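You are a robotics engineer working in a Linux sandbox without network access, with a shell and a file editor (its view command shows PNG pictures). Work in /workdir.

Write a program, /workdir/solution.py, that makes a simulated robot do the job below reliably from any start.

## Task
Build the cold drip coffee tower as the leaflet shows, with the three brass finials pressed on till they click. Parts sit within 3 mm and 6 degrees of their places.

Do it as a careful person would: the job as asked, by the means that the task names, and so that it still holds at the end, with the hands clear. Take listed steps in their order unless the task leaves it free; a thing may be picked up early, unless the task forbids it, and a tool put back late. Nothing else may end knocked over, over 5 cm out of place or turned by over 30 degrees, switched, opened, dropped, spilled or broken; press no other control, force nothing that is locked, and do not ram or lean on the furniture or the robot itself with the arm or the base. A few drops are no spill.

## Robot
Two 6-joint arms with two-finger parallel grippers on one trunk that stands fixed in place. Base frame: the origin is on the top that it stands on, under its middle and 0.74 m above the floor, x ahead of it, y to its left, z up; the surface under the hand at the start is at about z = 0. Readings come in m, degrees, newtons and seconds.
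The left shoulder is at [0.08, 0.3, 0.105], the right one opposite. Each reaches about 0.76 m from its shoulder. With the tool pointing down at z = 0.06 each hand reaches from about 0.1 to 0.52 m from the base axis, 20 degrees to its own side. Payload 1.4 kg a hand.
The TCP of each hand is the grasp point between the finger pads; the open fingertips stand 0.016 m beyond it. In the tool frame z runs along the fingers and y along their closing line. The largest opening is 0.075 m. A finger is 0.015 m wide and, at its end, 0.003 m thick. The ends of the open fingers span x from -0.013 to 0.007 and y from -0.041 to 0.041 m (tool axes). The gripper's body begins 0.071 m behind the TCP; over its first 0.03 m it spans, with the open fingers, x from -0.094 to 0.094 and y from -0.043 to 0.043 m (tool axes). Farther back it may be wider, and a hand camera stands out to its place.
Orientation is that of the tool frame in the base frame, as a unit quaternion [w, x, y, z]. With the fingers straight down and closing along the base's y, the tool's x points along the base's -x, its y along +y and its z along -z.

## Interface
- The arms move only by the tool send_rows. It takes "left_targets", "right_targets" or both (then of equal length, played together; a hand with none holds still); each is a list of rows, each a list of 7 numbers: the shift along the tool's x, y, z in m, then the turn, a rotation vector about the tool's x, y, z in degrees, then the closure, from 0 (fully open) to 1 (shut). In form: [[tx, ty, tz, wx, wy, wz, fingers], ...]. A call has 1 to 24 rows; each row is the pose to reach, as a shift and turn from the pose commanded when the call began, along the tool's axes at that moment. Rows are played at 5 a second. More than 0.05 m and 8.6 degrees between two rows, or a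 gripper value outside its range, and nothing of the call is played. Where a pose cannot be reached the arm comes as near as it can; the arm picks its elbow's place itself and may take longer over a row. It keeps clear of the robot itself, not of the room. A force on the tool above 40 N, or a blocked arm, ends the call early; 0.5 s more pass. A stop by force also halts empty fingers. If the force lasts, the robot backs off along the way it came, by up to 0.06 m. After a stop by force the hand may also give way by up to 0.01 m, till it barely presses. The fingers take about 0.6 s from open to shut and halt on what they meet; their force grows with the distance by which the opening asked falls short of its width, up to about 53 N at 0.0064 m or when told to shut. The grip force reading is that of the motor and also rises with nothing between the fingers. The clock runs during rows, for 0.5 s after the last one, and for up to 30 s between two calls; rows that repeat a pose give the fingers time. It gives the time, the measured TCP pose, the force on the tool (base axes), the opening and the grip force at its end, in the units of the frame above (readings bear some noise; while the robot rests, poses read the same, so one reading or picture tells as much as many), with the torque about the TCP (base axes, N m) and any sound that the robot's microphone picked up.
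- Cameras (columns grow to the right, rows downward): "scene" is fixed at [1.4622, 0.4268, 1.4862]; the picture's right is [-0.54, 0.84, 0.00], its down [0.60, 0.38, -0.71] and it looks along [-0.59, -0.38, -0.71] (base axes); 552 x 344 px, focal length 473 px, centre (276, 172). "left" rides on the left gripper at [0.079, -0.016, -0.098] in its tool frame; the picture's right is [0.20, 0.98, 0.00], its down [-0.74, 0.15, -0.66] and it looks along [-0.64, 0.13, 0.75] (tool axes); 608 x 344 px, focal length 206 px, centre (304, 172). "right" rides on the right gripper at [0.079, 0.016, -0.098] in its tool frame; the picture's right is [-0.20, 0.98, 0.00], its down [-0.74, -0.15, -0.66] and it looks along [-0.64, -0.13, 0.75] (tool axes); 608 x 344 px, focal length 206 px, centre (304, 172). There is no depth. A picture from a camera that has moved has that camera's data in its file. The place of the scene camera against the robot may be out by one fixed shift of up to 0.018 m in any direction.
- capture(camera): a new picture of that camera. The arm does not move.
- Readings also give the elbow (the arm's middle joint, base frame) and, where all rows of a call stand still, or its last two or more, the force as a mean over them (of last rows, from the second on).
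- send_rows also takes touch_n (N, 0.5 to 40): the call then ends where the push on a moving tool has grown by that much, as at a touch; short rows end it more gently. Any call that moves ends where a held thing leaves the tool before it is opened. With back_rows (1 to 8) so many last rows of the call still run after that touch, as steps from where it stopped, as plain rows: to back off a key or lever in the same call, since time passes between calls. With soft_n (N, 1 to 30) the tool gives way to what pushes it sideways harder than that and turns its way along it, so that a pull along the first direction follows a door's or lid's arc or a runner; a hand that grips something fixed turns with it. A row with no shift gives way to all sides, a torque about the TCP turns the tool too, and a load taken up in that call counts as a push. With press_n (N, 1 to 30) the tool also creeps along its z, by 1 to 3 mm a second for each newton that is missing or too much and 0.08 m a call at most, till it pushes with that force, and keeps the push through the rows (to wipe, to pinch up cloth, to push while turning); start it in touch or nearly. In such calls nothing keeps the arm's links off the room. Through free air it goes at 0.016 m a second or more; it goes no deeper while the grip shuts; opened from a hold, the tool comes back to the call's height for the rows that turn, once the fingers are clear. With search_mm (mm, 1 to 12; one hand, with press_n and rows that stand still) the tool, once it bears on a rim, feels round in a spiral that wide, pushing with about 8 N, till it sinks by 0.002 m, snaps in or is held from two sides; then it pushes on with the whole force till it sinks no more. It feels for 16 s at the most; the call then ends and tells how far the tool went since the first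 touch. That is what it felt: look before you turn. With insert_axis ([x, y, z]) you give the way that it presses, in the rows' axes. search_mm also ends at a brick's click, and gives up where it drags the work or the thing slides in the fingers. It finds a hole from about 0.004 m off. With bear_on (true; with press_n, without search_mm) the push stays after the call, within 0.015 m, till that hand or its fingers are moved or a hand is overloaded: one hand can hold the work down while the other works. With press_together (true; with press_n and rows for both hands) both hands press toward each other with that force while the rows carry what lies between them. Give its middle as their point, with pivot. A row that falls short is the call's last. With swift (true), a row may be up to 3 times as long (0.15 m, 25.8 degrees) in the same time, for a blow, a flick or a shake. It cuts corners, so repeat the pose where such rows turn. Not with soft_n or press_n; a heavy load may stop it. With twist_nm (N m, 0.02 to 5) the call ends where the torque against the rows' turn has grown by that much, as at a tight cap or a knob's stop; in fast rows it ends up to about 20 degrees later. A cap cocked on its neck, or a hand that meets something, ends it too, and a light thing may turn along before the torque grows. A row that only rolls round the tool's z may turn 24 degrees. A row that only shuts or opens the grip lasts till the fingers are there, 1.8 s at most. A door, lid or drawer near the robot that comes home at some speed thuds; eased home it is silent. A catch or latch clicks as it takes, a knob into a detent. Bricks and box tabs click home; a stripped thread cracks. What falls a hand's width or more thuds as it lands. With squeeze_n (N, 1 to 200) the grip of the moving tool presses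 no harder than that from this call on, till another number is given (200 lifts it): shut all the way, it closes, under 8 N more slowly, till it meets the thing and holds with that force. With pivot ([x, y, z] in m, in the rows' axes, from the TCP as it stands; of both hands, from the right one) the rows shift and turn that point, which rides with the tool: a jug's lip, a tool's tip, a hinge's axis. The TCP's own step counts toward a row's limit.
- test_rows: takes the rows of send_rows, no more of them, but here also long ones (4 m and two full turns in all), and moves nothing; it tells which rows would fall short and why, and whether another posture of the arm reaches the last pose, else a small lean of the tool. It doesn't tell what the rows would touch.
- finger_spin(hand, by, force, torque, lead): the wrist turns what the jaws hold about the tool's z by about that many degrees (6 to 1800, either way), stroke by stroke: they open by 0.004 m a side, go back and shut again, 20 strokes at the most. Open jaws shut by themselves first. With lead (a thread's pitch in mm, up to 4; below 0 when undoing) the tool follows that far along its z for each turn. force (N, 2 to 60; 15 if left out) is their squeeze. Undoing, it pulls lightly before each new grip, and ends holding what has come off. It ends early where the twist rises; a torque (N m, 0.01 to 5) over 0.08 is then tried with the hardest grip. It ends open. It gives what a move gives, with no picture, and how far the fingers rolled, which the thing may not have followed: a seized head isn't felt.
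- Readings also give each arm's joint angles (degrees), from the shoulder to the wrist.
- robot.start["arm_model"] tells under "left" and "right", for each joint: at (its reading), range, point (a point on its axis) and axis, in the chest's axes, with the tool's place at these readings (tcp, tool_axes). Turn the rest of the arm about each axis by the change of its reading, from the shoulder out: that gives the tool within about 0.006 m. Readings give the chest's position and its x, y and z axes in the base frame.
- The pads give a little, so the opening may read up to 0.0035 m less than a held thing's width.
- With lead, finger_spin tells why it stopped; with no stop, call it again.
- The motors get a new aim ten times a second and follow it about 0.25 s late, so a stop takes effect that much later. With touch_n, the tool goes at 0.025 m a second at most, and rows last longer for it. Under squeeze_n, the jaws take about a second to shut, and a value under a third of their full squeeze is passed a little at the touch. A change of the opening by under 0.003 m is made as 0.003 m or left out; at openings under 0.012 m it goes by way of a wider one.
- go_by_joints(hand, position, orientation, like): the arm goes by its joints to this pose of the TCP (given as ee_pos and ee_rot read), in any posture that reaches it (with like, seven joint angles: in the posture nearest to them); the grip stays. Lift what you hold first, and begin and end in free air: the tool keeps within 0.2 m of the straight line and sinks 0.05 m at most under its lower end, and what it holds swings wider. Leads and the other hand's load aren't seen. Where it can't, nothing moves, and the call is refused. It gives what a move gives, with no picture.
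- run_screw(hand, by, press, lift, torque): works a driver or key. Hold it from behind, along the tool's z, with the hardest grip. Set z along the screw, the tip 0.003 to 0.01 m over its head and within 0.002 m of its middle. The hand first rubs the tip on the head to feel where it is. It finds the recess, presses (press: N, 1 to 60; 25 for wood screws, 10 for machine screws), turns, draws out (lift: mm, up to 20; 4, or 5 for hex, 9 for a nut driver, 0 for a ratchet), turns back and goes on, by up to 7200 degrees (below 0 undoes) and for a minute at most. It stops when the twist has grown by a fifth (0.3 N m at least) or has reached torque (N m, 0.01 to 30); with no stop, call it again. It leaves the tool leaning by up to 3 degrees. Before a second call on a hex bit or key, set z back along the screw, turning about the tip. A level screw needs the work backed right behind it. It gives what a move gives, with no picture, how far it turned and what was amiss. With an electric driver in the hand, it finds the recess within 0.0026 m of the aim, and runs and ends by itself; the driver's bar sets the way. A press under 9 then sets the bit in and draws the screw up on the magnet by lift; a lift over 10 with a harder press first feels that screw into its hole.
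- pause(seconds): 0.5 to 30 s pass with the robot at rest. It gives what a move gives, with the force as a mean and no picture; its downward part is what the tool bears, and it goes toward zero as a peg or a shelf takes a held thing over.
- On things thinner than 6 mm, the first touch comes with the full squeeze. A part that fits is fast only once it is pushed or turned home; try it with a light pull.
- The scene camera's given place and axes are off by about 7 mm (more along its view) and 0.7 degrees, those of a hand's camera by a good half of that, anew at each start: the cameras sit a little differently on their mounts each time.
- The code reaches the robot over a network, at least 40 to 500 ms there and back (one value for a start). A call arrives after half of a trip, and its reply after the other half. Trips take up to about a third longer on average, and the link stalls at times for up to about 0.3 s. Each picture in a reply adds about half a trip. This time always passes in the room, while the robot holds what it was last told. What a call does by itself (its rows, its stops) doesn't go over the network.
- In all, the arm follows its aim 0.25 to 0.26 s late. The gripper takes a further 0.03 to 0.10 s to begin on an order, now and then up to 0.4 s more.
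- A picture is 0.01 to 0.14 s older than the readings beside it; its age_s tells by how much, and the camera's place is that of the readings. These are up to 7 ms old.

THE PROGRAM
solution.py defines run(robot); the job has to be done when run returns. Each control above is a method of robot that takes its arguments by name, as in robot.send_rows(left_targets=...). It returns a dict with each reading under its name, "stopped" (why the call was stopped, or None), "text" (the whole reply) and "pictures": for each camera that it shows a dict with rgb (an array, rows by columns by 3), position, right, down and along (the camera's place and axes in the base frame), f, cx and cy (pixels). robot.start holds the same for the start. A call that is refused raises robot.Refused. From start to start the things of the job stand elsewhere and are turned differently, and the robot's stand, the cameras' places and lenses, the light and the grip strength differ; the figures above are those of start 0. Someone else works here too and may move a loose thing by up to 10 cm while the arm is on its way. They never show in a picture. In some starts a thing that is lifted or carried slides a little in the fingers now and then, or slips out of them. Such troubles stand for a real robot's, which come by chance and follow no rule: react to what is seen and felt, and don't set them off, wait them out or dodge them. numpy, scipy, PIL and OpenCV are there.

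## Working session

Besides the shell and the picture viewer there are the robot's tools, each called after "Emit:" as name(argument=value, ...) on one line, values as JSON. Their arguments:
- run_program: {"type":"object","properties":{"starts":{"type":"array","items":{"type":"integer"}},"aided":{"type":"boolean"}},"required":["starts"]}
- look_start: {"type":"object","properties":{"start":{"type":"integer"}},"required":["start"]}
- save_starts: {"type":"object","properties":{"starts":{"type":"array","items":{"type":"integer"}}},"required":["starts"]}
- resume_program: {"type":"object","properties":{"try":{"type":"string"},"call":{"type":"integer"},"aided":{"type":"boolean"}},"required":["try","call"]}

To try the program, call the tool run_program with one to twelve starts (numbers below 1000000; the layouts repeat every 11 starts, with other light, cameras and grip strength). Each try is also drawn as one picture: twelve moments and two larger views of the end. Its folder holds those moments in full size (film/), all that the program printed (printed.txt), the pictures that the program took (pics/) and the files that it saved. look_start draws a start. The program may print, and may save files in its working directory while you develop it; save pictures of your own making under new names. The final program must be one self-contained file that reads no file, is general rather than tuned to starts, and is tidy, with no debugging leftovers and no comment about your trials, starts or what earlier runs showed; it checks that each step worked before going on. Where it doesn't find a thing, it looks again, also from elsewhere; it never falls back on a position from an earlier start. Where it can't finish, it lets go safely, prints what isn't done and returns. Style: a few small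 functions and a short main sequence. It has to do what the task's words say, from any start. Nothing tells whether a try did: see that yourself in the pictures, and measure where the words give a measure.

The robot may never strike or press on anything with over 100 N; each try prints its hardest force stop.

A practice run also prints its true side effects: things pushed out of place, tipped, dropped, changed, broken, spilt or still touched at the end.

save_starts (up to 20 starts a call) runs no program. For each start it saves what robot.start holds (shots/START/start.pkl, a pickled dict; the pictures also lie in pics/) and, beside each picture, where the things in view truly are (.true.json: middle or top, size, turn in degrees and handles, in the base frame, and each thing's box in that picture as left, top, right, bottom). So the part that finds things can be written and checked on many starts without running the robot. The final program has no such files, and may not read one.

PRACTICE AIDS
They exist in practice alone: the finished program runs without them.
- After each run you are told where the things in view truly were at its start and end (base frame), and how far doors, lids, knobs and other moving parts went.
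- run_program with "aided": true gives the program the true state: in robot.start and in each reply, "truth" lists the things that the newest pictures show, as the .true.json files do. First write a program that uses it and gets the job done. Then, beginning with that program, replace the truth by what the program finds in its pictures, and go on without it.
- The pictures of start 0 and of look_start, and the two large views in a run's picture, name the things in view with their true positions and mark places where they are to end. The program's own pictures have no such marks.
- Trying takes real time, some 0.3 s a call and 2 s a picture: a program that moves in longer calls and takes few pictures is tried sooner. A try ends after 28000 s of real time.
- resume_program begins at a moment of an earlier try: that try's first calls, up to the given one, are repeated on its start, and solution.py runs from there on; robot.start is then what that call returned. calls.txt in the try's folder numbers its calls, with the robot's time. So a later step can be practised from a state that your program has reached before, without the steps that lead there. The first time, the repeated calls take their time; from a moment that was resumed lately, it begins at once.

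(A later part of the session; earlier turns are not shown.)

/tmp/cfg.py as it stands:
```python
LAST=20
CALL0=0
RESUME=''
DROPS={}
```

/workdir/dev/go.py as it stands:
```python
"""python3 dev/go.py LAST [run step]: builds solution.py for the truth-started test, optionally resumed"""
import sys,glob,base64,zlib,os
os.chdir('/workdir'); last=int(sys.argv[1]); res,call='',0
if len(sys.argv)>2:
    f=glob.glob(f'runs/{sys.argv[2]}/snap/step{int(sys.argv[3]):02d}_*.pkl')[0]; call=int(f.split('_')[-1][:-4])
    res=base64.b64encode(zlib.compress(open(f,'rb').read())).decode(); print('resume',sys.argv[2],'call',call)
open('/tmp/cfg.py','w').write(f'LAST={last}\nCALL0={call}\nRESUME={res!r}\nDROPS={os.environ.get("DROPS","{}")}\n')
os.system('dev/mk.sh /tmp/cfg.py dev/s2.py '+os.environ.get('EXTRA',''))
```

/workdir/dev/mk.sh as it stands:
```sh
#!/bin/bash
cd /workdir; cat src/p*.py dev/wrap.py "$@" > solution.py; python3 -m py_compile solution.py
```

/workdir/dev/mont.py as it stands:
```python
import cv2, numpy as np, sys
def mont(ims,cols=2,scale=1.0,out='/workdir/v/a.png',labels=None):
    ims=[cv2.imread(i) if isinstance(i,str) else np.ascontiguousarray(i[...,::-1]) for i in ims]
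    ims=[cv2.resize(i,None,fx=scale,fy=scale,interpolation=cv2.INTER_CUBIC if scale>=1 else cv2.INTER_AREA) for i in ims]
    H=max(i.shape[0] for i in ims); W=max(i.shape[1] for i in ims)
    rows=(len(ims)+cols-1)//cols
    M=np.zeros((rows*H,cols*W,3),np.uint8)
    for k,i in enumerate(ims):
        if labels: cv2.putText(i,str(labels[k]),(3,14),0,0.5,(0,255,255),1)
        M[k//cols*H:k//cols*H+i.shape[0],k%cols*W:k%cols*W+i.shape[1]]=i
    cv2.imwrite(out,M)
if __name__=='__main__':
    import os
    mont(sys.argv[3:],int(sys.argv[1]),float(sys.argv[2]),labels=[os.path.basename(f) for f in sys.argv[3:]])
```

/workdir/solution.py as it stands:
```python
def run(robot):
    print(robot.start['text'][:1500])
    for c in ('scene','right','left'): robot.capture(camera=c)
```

```bash
cd /workdir; mkdir -p /tmp/src_bak14; cp src/* /tmp/src_bak14/; python3 dev/go.py 20
```

```text
(no output)
```

Emit:
run_program(starts=[104,105,106,107,108,109,110,111,122,133])

```text
start 104: the program ran to its end; ended at 1649 s after 1011 calls; force stops 0; side effects: none; picture: runs/060_start104/film.png
truly, at the start (base frame, m): tower base middle [0.231, -0.28, 0.012], turned 100.0 degrees; drip dish middle [0.335, -0.112, 0.008], turned 84.0 degrees; small carafe middle [0.196, -0.09, 0.044], turned 98.0 degrees; pale post middle [0.164, -0.597, 0.091], turned 92.0 degrees; dark post middle [0.166, -0.647, 0.091], turned 92.0 degrees; pale post middle [0.114, -0.599, 0.091], turned 92.0 degrees; dark post middle [0.116, -0.649, 0.091], turned 92.0 degrees; pale post middle [0.064, -0.6, 0.091], turned 92.0 degrees; dark post middle [0.066, -0.65, 0.091], turned 92.0 degrees; tower shelf middle [0.299, -0.496, 0.006], turned 87.0 degrees; tower shelf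 middle [0.108, -0.475, 0.006], turned 90.0 degrees; coffee cylinder middle [0.314, -0.013, 0.048], turned 93.0 degrees; steel filter middle [0.21, 0.017, 0.031], turned 78.0 degrees; red spreader middle [0.1, -0.004, 0.01], turned 118.0 degrees; water globe middle [0.325, 0.098, 0.049], turned 62.0 degrees; globe lid middle [0.105, 0.079, 0.009], turned 90.0 degrees
truly, at the end (base frame, m): tower base middle [0.276, -0.281, 0.012], turned 100.0 degrees; drip dish middle [0.293, -0.277, 0.027], turned 48.0 degrees; small carafe middle [0.292, -0.278, 0.066], turned 46.0 degrees; pale post middle [0.336, -0.33, 0.093], turned 101.0 degrees; dark post middle [0.336, -0.33, 0.23], turned -80.0 degrees; pale post middle [0.316, -0.214, 0.093], turned 144.0 degrees; dark post middle [0.316, -0.214, 0.23], turned -81.0 degrees; pale post middle [0.226, -0.289, 0.093], turned 161.0 degrees; dark post middle [0.226, -0.289, 0.23], turned -114.0 degrees; tower shelf middle [0.277, -0.28, 0.282], turned 100.0 degrees; tower shelf middle [0.303, -0.291, 0.155], turned -141.0 degrees; coffee cylinder middle [0.292, -0.278, 0.189], turned 58.0 degrees; steel filter middle [0.293, -0.278, 0.196], turned 28.0 degrees; red spreader middle [0.292, -0.278, 0.239], turned -42.0 degrees; water globe middle [0.294, -0.278, 0.321], turned 10.0 degrees; globe lid middle [0.293, -0.278, 0.372], turned -67.0 degrees
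lower shelf: the part has slipped out of the fingers
globe: the part has slipped out of the fingers
needle: the needle is not where it was
The tower is built.
cpu 206 real 1410

start 105: the program ran to its end; ended at 1540 s after 854 calls; force stops 0; side effects: none; picture: runs/060_start105/film.png
truly, at the start (base frame, m): tower base middle [0.305, -0.274, 0.012], turned 92.0 degrees; drip dish middle [0.394, -0.122, 0.008], turned 94.0 degrees; small carafe middle [0.291, -0.117, 0.044], turned 73.0 degrees; white funnel middle [0.199, -0.107, 0.012], turned 81.0 degrees; pale post middle [0.268, -0.6, 0.091], turned 92.0 degrees; dark post middle [0.27, -0.65, 0.091], turned 92.0 degrees; pale post middle [0.218, -0.602, 0.091], turned 92.0 degrees; dark post middle [0.22, -0.652, 0.091], turned 92.0 degrees; pale post middle [0.168, -0.604, 0.091], turned 92.0 degrees; dark post middle [0.17, -0.654, 0.091], turned 92.0 degrees; tower shelf middle [0.396, -0.493, 0.006], turned 93.0 degrees; tower shelf middle [0.184, -0.465, 0.006], turned 90.0 degrees; coffee cylinder middle [0.416, -0.024, 0.048], turned 101.0 degrees; red spreader middle [0.155, 0.013, 0.01], turned 110.0 degrees; water globe middle [0.395, 0.108, 0.049], turned 114.0 degrees; globe lid middle [0.264, 0.096, 0.009], turned 92.0 degrees
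truly, at the end (base frame, m): tower base middle [0.305, -0.274, 0.012], turned 92.0 degrees; drip dish middle [0.322, -0.273, 0.027], turned 65.0 degrees; small carafe middle [0.322, -0.274, 0.066], turned 29.0 degrees; pale post middle [0.357, -0.331, 0.093], turned 91.0 degrees; dark post middle [0.254, -0.276, 0.23], turned 153.0 degrees; pale post middle [0.253, -0.276, 0.093], turned 152.0 degrees; dark post middle [0.353, -0.214, 0.23], turned 152.0 degrees; pale post middle [0.353, -0.213, 0.093], turned 136.0 degrees; dark post middle [0.358, -0.331, 0.23], turned 122.0 degrees; tower shelf middle [0.305, -0.274, 0.282], turned 92.0 degrees; tower shelf middle [0.33, -0.288, 0.155], turned -148.0 degrees; coffee cylinder middle [0.32, -0.274, 0.189], turned 62.0 degrees; steel filter middle [0.319, -0.275, 0.196], turned 57.0 degrees; red spreader middle [0.319, -0.274, 0.239], turned -52.0 degrees; water globe middle [0.322, -0.273, 0.321], turned 87.0 degrees; globe lid middle [0.321, -0.273, 0.372], turned 32.0 degrees
upper shelf: the shelf has slid in the fingers
upper shelf: the shelf needs another hold
The tower is built.
cpu 206 real 1377

start 106: the program ran to its end; ended at 1302 s after 787 calls; force stops 0; side effects: none; picture: runs/060_start106/film.png
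truly, at the start (base frame, m): tower base middle [0.26, -0.216, 0.012], turned 96.0 degrees; drip dish middle [0.404, -0.051, 0.008], turned 74.0 degrees; small carafe middle [0.438, -0.177, 0.044], turned 86.0 degrees; white funnel middle [0.19, -0.057, 0.012], turned 87.0 degrees; pale post middle [0.305, -0.578, 0.091], turned 120.0 degrees; dark post middle [0.33, -0.621, 0.091], turned 120.0 degrees; pale post middle [0.262, -0.603, 0.091], turned 120.0 degrees; dark post middle [0.287, -0.646, 0.091], turned 120.0 degrees; pale post middle [0.219, -0.628, 0.091], turned 120.0 degrees; dark post middle [0.244, -0.671, 0.091], turned 120.0 degrees; tower shelf middle [0.447, -0.346, 0.006], turned 83.0 degrees; tower shelf middle [0.226, -0.43, 0.006], turned 97.0 degrees; coffee cylinder middle [0.488, 0.07, 0.048], turned 94.0 degrees; steel filter middle [0.371, 0.051, 0.031], turned 117.0 degrees; red spreader middle [0.27, 0.026, 0.01], turned 60.0 degrees; water globe middle [0.47, 0.159, 0.049], turned 88.0 degrees
truly, at the end (base frame, m): tower base middle [0.258, -0.213, 0.012], turned 72.0 degrees; drip dish middle [0.274, -0.218, 0.027], turned 28.0 degrees; small carafe middle [0.274, -0.217, 0.066], turned 87.0 degrees; white funnel middle [0.273, -0.217, 0.114], turned 55.0 degrees; pale post middle [0.288, -0.284, 0.093], turned 116.0 degrees; dark post middle [0.288, -0.284, 0.23], turned -108.0 degrees; pale post middle [0.324, -0.172, 0.093], turned 103.0 degrees; dark post middle [0.324, -0.172, 0.23], turned -103.0 degrees; pale post middle [0.208, -0.197, 0.093], turned -114.0 degrees; dark post middle [0.208, -0.197, 0.23], turned -91.0 degrees; tower shelf middle [0.257, -0.213, 0.282], turned 72.0 degrees; tower shelf middle [0.276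, -0.234, 0.155], turned -168.0 degrees; coffee cylinder middle [0.272, -0.218, 0.189], turned 77.0 degrees; steel filter middle [0.273, -0.218, 0.196], turned 101.0 degrees; red spreader middle [0.272, -0.218, 0.239], turned 26.0 degrees; water globe middle [0.273, -0.217, 0.321], turned 117.0 degrees
The tower is built.
cpu 178 real 1258

start 107: the program ran to its end; ended at 1364 s after 869 calls; force stops 0; side effects: none; picture: runs/060_start107/film.png
truly, at the start (base frame, m): tower base middle [0.245, -0.266, 0.012], turned 95.0 degrees; drip dish middle [0.429, -0.214, 0.008], turned 107.0 degrees; small carafe middle [0.274, -0.114, 0.044], turned 106.0 degrees; white funnel middle [0.111, -0.158, 0.012], turned 81.0 degrees; pale post middle [0.354, -0.635, 0.091], turned 78.0 degrees; dark post middle [0.344, -0.684, 0.091], turned 78.0 degrees; pale post middle [0.305, -0.625, 0.091], turned 78.0 degrees; dark post middle [0.295, -0.673, 0.091], turned 78.0 degrees; pale post middle [0.257, -0.614, 0.091], turned 78.0 degrees; dark post middle [0.246, -0.663, 0.091], turned 78.0 degrees; tower shelf middle [0.42, -0.451, 0.006], turned 91.0 degrees; tower shelf middle [0.182, -0.468, 0.006], turned 99.0 degrees; coffee cylinder middle [0.435, -0.042, 0.048], turned 94.0 degrees; steel filter middle [0.319, 0.009, 0.031], turned 86.0 degrees; red spreader middle [0.102, -0.073, 0.01], turned 100.0 degrees; water globe middle [0.373, 0.141, 0.049], turned 112.0 degrees
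truly, at the end (base frame, m): tower base middle [0.271, -0.242, 0.012], turned 77.0 degrees; drip dish middle [0.288, -0.245, 0.027], turned 109.0 degrees; small carafe middle [0.286, -0.245, 0.066], turned 80.0 degrees; pale post middle [0.307, -0.311, 0.093], turned 108.0 degrees; dark post middle [0.22, -0.231, 0.23], turned 152.0 degrees; pale post middle [0.221, -0.231, 0.093], turned 152.0 degrees; dark post middle [0.334, -0.196, 0.23], turned 141.0 degrees; pale post middle [0.334, -0.196, 0.093], turned 121.0 degrees; dark post middle [0.307, -0.311, 0.23], turned 123.0 degrees; tower shelf middle [0.271, -0.243, 0.282], turned 77.0 degrees; tower shelf middle [0.292, -0.262, 0.155], turned -163.0 degrees; coffee cylinder middle [0.287, -0.246, 0.189], turned 84.0 degrees; steel filter middle [0.288, -0.245, 0.196], turned 58.0 degrees; water globe middle [0.287, -0.247, 0.321], turned 71.0 degrees; globe lid middle [0.286, -0.247, 0.372], turned 7.0 degrees; drip needle middle [0.286, -0.247, 0.338], turned 174.0 degrees
The tower is built.
cpu 183 real 1299

start 108: the program ran to its end; ended at 1357 s after 839 calls; force stops 0; side effects: none; picture: runs/060_start108/film.png
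truly, at the start (base frame, m): tower base middle [0.232, -0.283, 0.012], turned 93.0 degrees; drip dish middle [0.286, -0.115, 0.008], turned 79.0 degrees; small carafe middle [0.176, -0.121, 0.044], turned 112.0 degrees; white funnel middle [-0.048, -0.234, 0.012], turned 69.0 degrees; pale post middle [0.249, -0.635, 0.091], turned 100.0 degrees; dark post middle [0.257, -0.684, 0.091], turned 100.0 degrees; pale post middle [0.2, -0.643, 0.091], turned 100.0 degrees; dark post middle [0.208, -0.693, 0.091], turned 100.0 degrees; pale post middle [0.15, -0.652, 0.091], turned 100.0 degrees; dark post middle [0.159, -0.701, 0.091], turned 100.0 degrees; tower shelf middle [0.284, -0.476, 0.006], turned 93.0 degrees; tower shelf middle [0.074, -0.477, 0.006], turned 86.0 degrees; coffee cylinder middle [0.313, 0.005, 0.048], turned 85.0 degrees; steel filter middle [0.198, 0.001, 0.031], turned 101.0 degrees; red spreader middle [0.106, -0.008, 0.01], turned 100.0 degrees; water globe middle [0.316, 0.106, 0.049], turned 82.0 degrees
truly, at the end (base frame, m): tower base middle [0.263, -0.269, 0.012], turned 73.0 degrees; drip dish middle [0.278, -0.274, 0.027], turned 49.0 degrees; small carafe middle [0.279, -0.274, 0.066], turned 67.0 degrees; pale post middle [0.294, -0.34, 0.093], turned 103.0 degrees; dark post middle [0.294, -0.34, 0.23], turned -107.0 degrees; pale post middle [0.329, -0.228, 0.093], turned 119.0 degrees; dark post middle [0.33, -0.228, 0.23], turned -106.0 degrees; pale post middle [0.215, -0.253, 0.093], turned 178.0 degrees; dark post middle [0.215, -0.253, 0.23], turned -106.0 degrees; tower shelf middle [0.264, -0.269, 0.282], turned 72.0 degrees; tower shelf middle [0.283, -0.29, 0.155], turned -168.0 degrees; coffee cylinder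 middle [0.28, -0.274, 0.189], turned 53.0 degrees; steel filter middle [0.281, -0.274, 0.196], turned 54.0 degrees; red spreader middle [0.28, -0.274, 0.239], turned -54.0 degrees; water globe middle [0.279, -0.274, 0.321], turned 36.0 degrees; globe lid middle [0.279, -0.274, 0.372], turned 113.0 degrees
lid: the lid needs another hold
The tower is built.
cpu 177 real 1250

start 109: the program ran to its end; ended at 1407 s after 781 calls; force stops 0; side effects: none; picture: runs/060_start109/film.png
truly, at the start (base frame, m): tower base middle [0.307, -0.285, 0.012], turned 95.0 degrees; drip dish middle [0.412, -0.109, 0.008], turned 98.0 degrees; small carafe middle [0.292, -0.085, 0.044], turned 90.0 degrees; pale post middle [0.28, -0.614, 0.091], turned 104.0 degrees; dark post middle [0.291, -0.663, 0.091], turned 104.0 degrees; pale post middle [0.231, -0.626, 0.091], turned 104.0 degrees; dark post middle [0.243, -0.674, 0.091], turned 104.0 degrees; pale post middle [0.182, -0.638, 0.091], turned 104.0 degrees; dark post middle [0.194, -0.686, 0.091], turned 104.0 degrees; tower shelf middle [0.404, -0.485, 0.006], turned 91.0 degrees; tower shelf middle [0.13, -0.473, 0.006], turned 89.0 degrees; coffee cylinder middle [0.388, -0.008, 0.048], turned 86.0 degrees; steel filter middle [0.295, 0.02, 0.031], turned 100.0 degrees; red spreader middle [0.173, 0.016, 0.01], turned 86.0 degrees; water globe middle [0.351, 0.139, 0.049], turned 90.0 degrees; globe lid middle [0.214, 0.128, 0.009], turned 87.0 degrees
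truly, at the end (base frame, m): tower base middle [0.307, -0.285, 0.012], turned 95.0 degrees; drip dish middle [0.324, -0.285, 0.027], turned 56.0 degrees; small carafe middle [0.323, -0.284, 0.066], turned 37.0 degrees; pale post middle [0.364, -0.34, 0.093], turned 95.0 degrees; dark post middle [0.364, -0.339, 0.23], turned -85.0 degrees; dark post middle [0.353, -0.223, 0.23], turned -84.0 degrees; pale post middle [0.353, -0.223, 0.093], turned -70.0 degrees; tower shelf middle [0.308, -0.286, 0.282], turned 95.0 degrees; tower shelf middle [0.334, -0.298, 0.155], turned -145.0 degrees; coffee cylinder middle [0.323, -0.283, 0.189], turned 45.0 degrees; steel filter middle [0.324, -0.283, 0.196], turned 44.0 degrees; red spreader middle [0.323, -0.283, 0.239], turned 0.0 degrees; water globe middle [0.324, -0.285, 0.321], turned 36.0 degrees; globe lid middle [0.324, -0.284, 0.372], turned 16.0 degrees; drip needle middle [0.324, -0.285, 0.338], turned -179.0 degrees; brass finial middle [0.364, -0.339, 0.302], turned -154.0 degrees
carafe: the carafe is not where it was
The tower is built.
cpu 174 real 1288

start 110: the program ran to its end; ended at 1348 s after 771 calls; force stops 0; side effects: none; picture: runs/060_start110/film.png
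truly, at the start (base frame, m): tower base middle [0.26, -0.222, 0.012], turned 88.0 degrees; drip dish middle [0.482, -0.194, 0.008], turned 124.0 degrees; small carafe middle [0.336, -0.058, 0.044], turned 60.0 degrees; white funnel middle [0.221, -0.066, 0.012], turned 111.0 degrees; pale post middle [0.345, -0.621, 0.091], turned 77.0 degrees; dark post middle [0.334, -0.67, 0.091], turned 77.0 degrees; pale post middle [0.297, -0.61, 0.091], turned 77.0 degrees; dark post middle [0.285, -0.659, 0.091], turned 77.0 degrees; pale post middle [0.248, -0.599, 0.091], turned 77.0 degrees; dark post middle [0.237, -0.647, 0.091], turned 77.0 degrees; tower shelf middle [0.448, -0.403, 0.006], turned 79.0 degrees; tower shelf middle [0.228, -0.442, 0.006], turned 87.0 degrees; coffee cylinder middle [0.463, -0.049, 0.048], turned 75.0 degrees; steel filter middle [0.334, 0.062, 0.031], turned 105.0 degrees; red spreader middle [0.189, 0.04, 0.01], turned 107.0 degrees; water globe middle [0.433, 0.149, 0.049], turned 73.0 degrees
truly, at the end (base frame, m): tower base middle [0.27, -0.219, 0.012], turned 65.0 degrees; drip dish middle [0.286, -0.226, 0.027], turned 114.0 degrees; small carafe middle [0.286, -0.226, 0.066], turned 37.0 degrees; pale post middle [0.292, -0.294, 0.093], turned 112.0 degrees; dark post middle [0.223, -0.198, 0.23], turned -173.0 degrees; pale post middle [0.224, -0.198, 0.093], turned -159.0 degrees; dark post middle [0.341, -0.186, 0.23], turned 127.0 degrees; pale post middle [0.341, -0.187, 0.093], turned 111.0 degrees; dark post middle [0.292, -0.294, 0.23], turned 96.0 degrees; tower shelf middle [0.27, -0.219, 0.282], turned 66.0 degrees; tower shelf middle [0.287, -0.243, 0.155], turned -174.0 degrees; coffee cylinder middle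 [0.286, -0.227, 0.189], turned 74.0 degrees; steel filter middle [0.287, -0.227, 0.196], turned 80.0 degrees; red spreader middle [0.285, -0.227, 0.239], turned 81.0 degrees; water globe middle [0.284, -0.226, 0.321], turned 95.0 degrees; globe lid middle [0.283, -0.227, 0.372], turned 65.0 degrees
The tower is built.
cpu 195 real 1268

start 111: the program ran to its end; ended at 1340 s after 751 calls; force stops 0; side effects: tower finial1 on the floor; picture: runs/060_start111/film.png
truly, at the start (base frame, m): tower base middle [0.219, -0.272, 0.012], turned 81.0 degrees; drip dish middle [0.428, -0.171, 0.008], turned 99.0 degrees; small carafe middle [0.303, -0.104, 0.044], turned 74.0 degrees; white funnel middle [0.204, -0.096, 0.012], turned 115.0 degrees; pale post middle [0.241, -0.617, 0.091], turned 99.0 degrees; dark post middle [0.249, -0.667, 0.091], turned 99.0 degrees; pale post middle [0.191, -0.625, 0.091], turned 99.0 degrees; dark post middle [0.199, -0.675, 0.091], turned 99.0 degrees; pale post middle [0.142, -0.633, 0.091], turned 99.0 degrees; dark post middle [0.15, -0.683, 0.091], turned 99.0 degrees; tower shelf middle [0.403, -0.516, 0.006], turned 101.0 degrees; tower shelf middle [0.165, -0.475, 0.006], turned 93.0 degrees; coffee cylinder middle [0.436, 0.003, 0.048], turned 103.0 degrees; red spreader middle [0.189, 0.018, 0.01], turned 89.0 degrees; water globe middle [0.397, 0.11, 0.049], turned 104.0 degrees; globe lid middle [0.193, 0.134, 0.009], turned 58.0 degrees
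truly, at the end (base frame, m): tower base middle [0.251, -0.244, 0.012], turned 55.0 degrees; drip dish middle [0.265, -0.253, 0.027], turned 93.0 degrees; small carafe middle [0.265, -0.256, 0.066], turned 36.0 degrees; white funnel middle [0.265, -0.256, 0.114], turned 63.0 degrees; pale post middle [0.259, -0.321, 0.093], turned 89.0 degrees; dark post middle [0.13, -0.259, 0.069], turned -90.0 degrees; pale post middle [0.326, -0.224, 0.093], turned 106.0 degrees; dark post middle [0.379, -0.051, 0.068], turned 130.0 degrees; pale post middle [0.209, -0.215, 0.093], turned 166.0 degrees; dark post middle [0.272, -0.079, 0.068], turned 117.0 degrees; tower shelf middle [0.315, -0.024, 0.006], turned -166.0 degrees; tower shelf middle [0.251, -0.243, 0.155], turned 56.0 degrees; coffee cylinder middle [0.266, -0.253, 0.189], turned 77.0 degrees; steel filter middle [0.265, -0.252, 0.196], turned 41.0 degrees; red spreader middle [0.265, -0.253, 0.239], turned 21.0 degrees; water globe middle [0.274, -0.459, 0.049], turned 29.0 degrees
globe: stopped in row 17 (right hand): the arm was blocked; the commanded pose is now the measured one
globe: the shelf is not where it was
globe: the shelf is not where it was
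globe: the shelf is not where it was
globe: the shelf is not where it was
globe: the shelf is not where it was
globe: the shelf is not where it was
globe: the shelf is not where it was
Not done: globe, lid, needle
cpu 166 real 1218

start 122: the program ran to its end; ended at 1535 s after 826 calls; force stops 0; side effects: none; picture: runs/060_start122/film.png
truly, at the start (base frame, m): tower base middle [0.219, -0.272, 0.012], turned 81.0 degrees; drip dish middle [0.428, -0.171, 0.008], turned 99.0 degrees; small carafe middle [0.303, -0.104, 0.044], turned 74.0 degrees; white funnel middle [0.204, -0.096, 0.012], turned 115.0 degrees; pale post middle [0.241, -0.617, 0.091], turned 99.0 degrees; dark post middle [0.249, -0.667, 0.091], turned 99.0 degrees; pale post middle [0.191, -0.625, 0.091], turned 99.0 degrees; dark post middle [0.199, -0.675, 0.091], turned 99.0 degrees; pale post middle [0.142, -0.633, 0.091], turned 99.0 degrees; dark post middle [0.15, -0.683, 0.091], turned 99.0 degrees; tower shelf middle [0.403, -0.516, 0.006], turned 101.0 degrees; tower shelf middle [0.165, -0.475, 0.006], turned 93.0 degrees; coffee cylinder middle [0.436, 0.003, 0.048], turned 103.0 degrees; steel filter middle [0.335, 0.007, 0.031], turned 76.0 degrees; red spreader middle [0.189, 0.018, 0.01], turned 89.0 degrees; water globe middle [0.397, 0.11, 0.049], turned 104.0 degrees
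truly, at the end (base frame, m): tower base middle [0.257, -0.254, 0.012], turned 61.0 degrees; drip dish middle [0.271, -0.263, 0.027], turned 86.0 degrees; small carafe middle [0.271, -0.262, 0.066], turned 48.0 degrees; pale post middle [0.273, -0.33, 0.093], turned 106.0 degrees; dark post middle [0.274, -0.33, 0.23], turned -117.0 degrees; pale post middle [0.33, -0.227, 0.093], turned 105.0 degrees; dark post middle [0.33, -0.226, 0.23], turned -118.0 degrees; pale post middle [0.211, -0.23, 0.093], turned -178.0 degrees; dark post middle [0.211, -0.229, 0.23], turned -87.0 degrees; tower shelf middle [0.272, -0.279, 0.282], turned -179.0 degrees; tower shelf middle [0.257, -0.254, 0.155], turned 61.0 degrees; coffee cylinder middle [0.272, -0.262, 0.189], turned 74.0 degrees; steel filter middle [0.271, -0.262, 0.196], turned 47.0 degrees; red spreader middle [0.271, -0.262, 0.239], turned 25.0 degrees; water globe middle [0.271, -0.263, 0.321], turned 60.0 degrees; globe lid middle [0.27, -0.263, 0.372], turned 1.0 degrees
The tower is built.
cpu 175 real 1328

start 133: the program ran to its end; ended at 1495 s after 812 calls; force stops 0; side effects: none; picture: runs/060_start133/film.png
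truly, at the start (base frame, m): tower base middle [0.219, -0.272, 0.012], turned 81.0 degrees; drip dish middle [0.428, -0.171, 0.008], turned 99.0 degrees; small carafe middle [0.303, -0.104, 0.044], turned 74.0 degrees; white funnel middle [0.204, -0.096, 0.012], turned 115.0 degrees; pale post middle [0.241, -0.617, 0.091], turned 99.0 degrees; dark post middle [0.249, -0.667, 0.091], turned 99.0 degrees; pale post middle [0.191, -0.625, 0.091], turned 99.0 degrees; dark post middle [0.199, -0.675, 0.091], turned 99.0 degrees; pale post middle [0.142, -0.633, 0.091], turned 99.0 degrees; dark post middle [0.15, -0.683, 0.091], turned 99.0 degrees; tower shelf middle [0.403, -0.516, 0.006], turned 101.0 degrees; tower shelf middle [0.165, -0.475, 0.006], turned 93.0 degrees; coffee cylinder middle [0.436, 0.003, 0.048], turned 103.0 degrees; steel filter middle [0.335, 0.007, 0.031], turned 76.0 degrees; red spreader middle [0.189, 0.018, 0.01], turned 89.0 degrees; water globe middle [0.397, 0.11, 0.049], turned 104.0 degrees
truly, at the end (base frame, m): tower base middle [0.256, -0.255, 0.012], turned 61.0 degrees; drip dish middle [0.27, -0.263, 0.027], turned 86.0 degrees; small carafe middle [0.27, -0.263, 0.066], turned 45.0 degrees; pale post middle [0.271, -0.332, 0.093], turned 107.0 degrees; dark post middle [0.271, -0.331, 0.23], turned -88.0 degrees; pale post middle [0.211, -0.23, 0.093], turned 166.0 degrees; dark post middle [0.329, -0.229, 0.23], turned -119.0 degrees; pale post middle [0.329, -0.229, 0.093], turned 106.0 degrees; dark post middle [0.211, -0.23, 0.23], turned -104.0 degrees; tower shelf middle [0.271, -0.28, 0.282], turned -180.0 degrees; tower shelf middle [0.256, -0.255, 0.155], turned 60.0 degrees; coffee cylinder middle [0.27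, -0.264, 0.189], turned 74.0 degrees; steel filter middle [0.271, -0.263, 0.196], turned 48.0 degrees; water globe middle [0.271, -0.262, 0.321], turned 60.0 degrees; globe lid middle [0.27, -0.262, 0.372], turned -3.0 degrees; drip needle middle [0.27, -0.262, 0.338], turned -151.0 degrees
globe: the globe is not where it was
needle: stopped in row 9 (right hand): the arm was blocked; the commanded pose is now the measured one
The tower is built.
cpu 177 real 1336
```

```bash
cd /workdir; ls runs/060_start111 | head -30; grep -n "STEP\|stopped" runs/060_start111/say.txt | head -80
```

```text
calls.txt
film
film.png
log.pkl
pics
printed.txt
say.txt
snap
solution.py
7:[28 83s 202r] STEP drip dish
56:[112 218s 288r] STEP carafe
72:[150 269s 336r] STEP funnel
89:[189 321s 394r] STEP pale post 1
101:[222 378s 448r] STEP pale post 2
112:[254 431s 494r] STEP pale post 3
123:[281 483s 540r] STEP lower shelf
134:[312 535s 578r] STEP coffee cylinder
144:[339 580s 615r] STEP filter
156:[372 633s 659r] STEP spreader
166:[398 678s 692r] STEP dark post 1
176:[427 736s 732r] STEP dark post 2
186:[457 793s 770r] STEP dark post 3
196:[486 849s 815r] STEP upper shelf
207:[516 899s 860r] STEP finial 1
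226:[563 979s 923r] STEP finial 2
245:[609 1056s 987r] STEP finial 3
265:[669 1149s 1065r] STEP globe
267:[673 1162s 1076r] STOPPED stopped in row 17 (right hand): the arm was blocked; the commanded pose is now the measured one
269:[673 1162s 1076r] TROUBLE globe stopped in row 17 (right hand): the arm was blocked; the commanded pose is now the measured one 
```

```bash
cd /workdir; cat /tmp/q4.py; cat /tmp/q3.py; cat dev/show.py; wc -l src/*
```

```text
import sys; sys.path.insert(0,'/workdir/dev')
from lib import *
from lib import _restore
def J(r,h='right'): return np.array(r[h+'_joint angles'])[[0,1,3,4,5,6]]
run,c0,snap,calls=sys.argv[1],int(sys.argv[2]),sys.argv[3],list(map(int,sys.argv[4:]))
L=pickle.load(open(f'runs/{run}/log.pkl','rb'))
a=_restore(pickle.load(open(f'runs/{run}/snap/{snap}.pkl','rb'))).arms['right']; print('cmd',a.command.round(1),'read',a.joints,'true',a.true_joints.round(1))
C=forward('right',a.command)[6]
for c in calls:
    name,kw,r=L[c-c0]
    if 'right_targets' not in kw: print(c,name,list(kw)); continue
    T=np.array([C@from_twist(np.r_[x[:3],np.radians(x[3:6])]) for x in kw['right_targets']]); C=T[-1]
    print('call',c,r['time_s'],r['stopped'],[l for l in r['text'].split('\n') if 'short' in l or 'heard' in l or 'reach' in l])
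    for j,t in zip(inverse('right',T),T): print('   ',j.round(1),(t[:3,3]*1000).round(0))
    print('  ->',J(r),(np.array(r['right_ee_pos'])*1000).round(0),r['right_ft_force'],r['right_ft_torque'])
import sys; sys.path.insert(0,'/workdir/dev')
from lib import *
from lib import _restore
import re
def J(r,h): return np.array(r[h+'_joint angles'])[[0,1,3,4,5,6]]
def scan(run,C0=None,c0=0):
    L=pickle.load(open(run+'/log.pkl','rb')); E=[]
    for h in ('right','left'):
        C=forward(h,J(L[0][2],h) if C0 is None else C0[h])[6]
        for n,(name,kw,r) in enumerate(L):
            if name=='go_by_joints' and kw['hand']==h: C=forward(h,J(r,h))[6]
            if name!='send_rows' or h+'_targets' not in kw: continue
            rows=kw[h+'_targets']; row=rows[-1]; R=forward(h,J(r,h))[6]
            C=C@from_twist(np.r_[row[:3],np.radians(row[3:6])])
            d=(R-C)[:3,3]*1000; a=np.degrees(norm(Rotation.from_matrix(R[:3,:3]@C[:3,:3].T).as_rotvec()))
            st=str(r['stopped'])
            if (r['stopped'] is None or 'row %d '%len(rows) in st) and len(rows)>8 and norm(r[h+'_ft_force'])<9: E.append((round(norm(d),1),round(a,1),h,n+c0,len(rows),d.round(0),st[:60]))
            if r['stopped'] or ('out of reach' in r['text'] and 'the arm fell short' in r['text']): C=R
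    E.sort(key=lambda e:-e[0]); print(run,len(E),'top',[e[:2] for e in E[:6]], 'maxturn',max(e[1] for e in E))
    for e in E[:3]:
        if e[0]>11: print('     ',e)
for run in sorted(glob.glob('runs/04[059]*')):
    if os.path.exists(run+'/log.pkl') and re.search(r'^CALL0=0$',open(run+'/solution.py').read(),8): scan(run)
sc=_restore(pickle.load(open(glob.glob('runs/049_start100/snap/step19*')[0],'rb')))
for run in ('052','053','056'): scan('runs/%s_start100'%run,{h:a.command for h,a in sc.arms.items()},884)
import sys,glob,os
sys.path.insert(0,'/workdir/dev')
from mont import mont
run=glob.glob('/workdir/runs/'+sys.argv[1])[0]; cols=int(sys.argv[2]); sc=float(sys.argv[3])
files=[f for f in sorted(glob.glob(run+'/pics/*.png'),key=lambda f:int(os.path.basename(f).split('_')[0])) if not os.path.basename(f).startswith('000')]
caps=[int(l.split()[0]) for l in open(run+'/calls.txt') if 'capture' in l]
c0=int((__import__("re").search(r"^CALL0=(\d+)",open(run+"/solution.py").read(),8) or [0,0])[1]); caps=[c for c in caps if c>c0]; d=dict(zip(caps,files[-len(caps):] if c0 else files)); want=[]
for a in sys.argv[4:]:
    if '-' in a: lo,hi=map(int,a.split('-')); want+=[c for c in caps if lo<=c<=hi]
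    else: want.append(min(caps,key=lambda c:abs(c-int(a))))
mont([d[c] for c in want],cols,sc,labels=want)
   154 src/p1_frames.py
   174 src/p2_shapes.py
   218 src/p3_belief.py
   221 src/p4_vision.py
   214 src/p5_scene.py
   144 src/p6_motion.py
   250 src/p7_finding.py
   493 src/p8_skills.py
   172 src/p9_main.py
  2040 total
```

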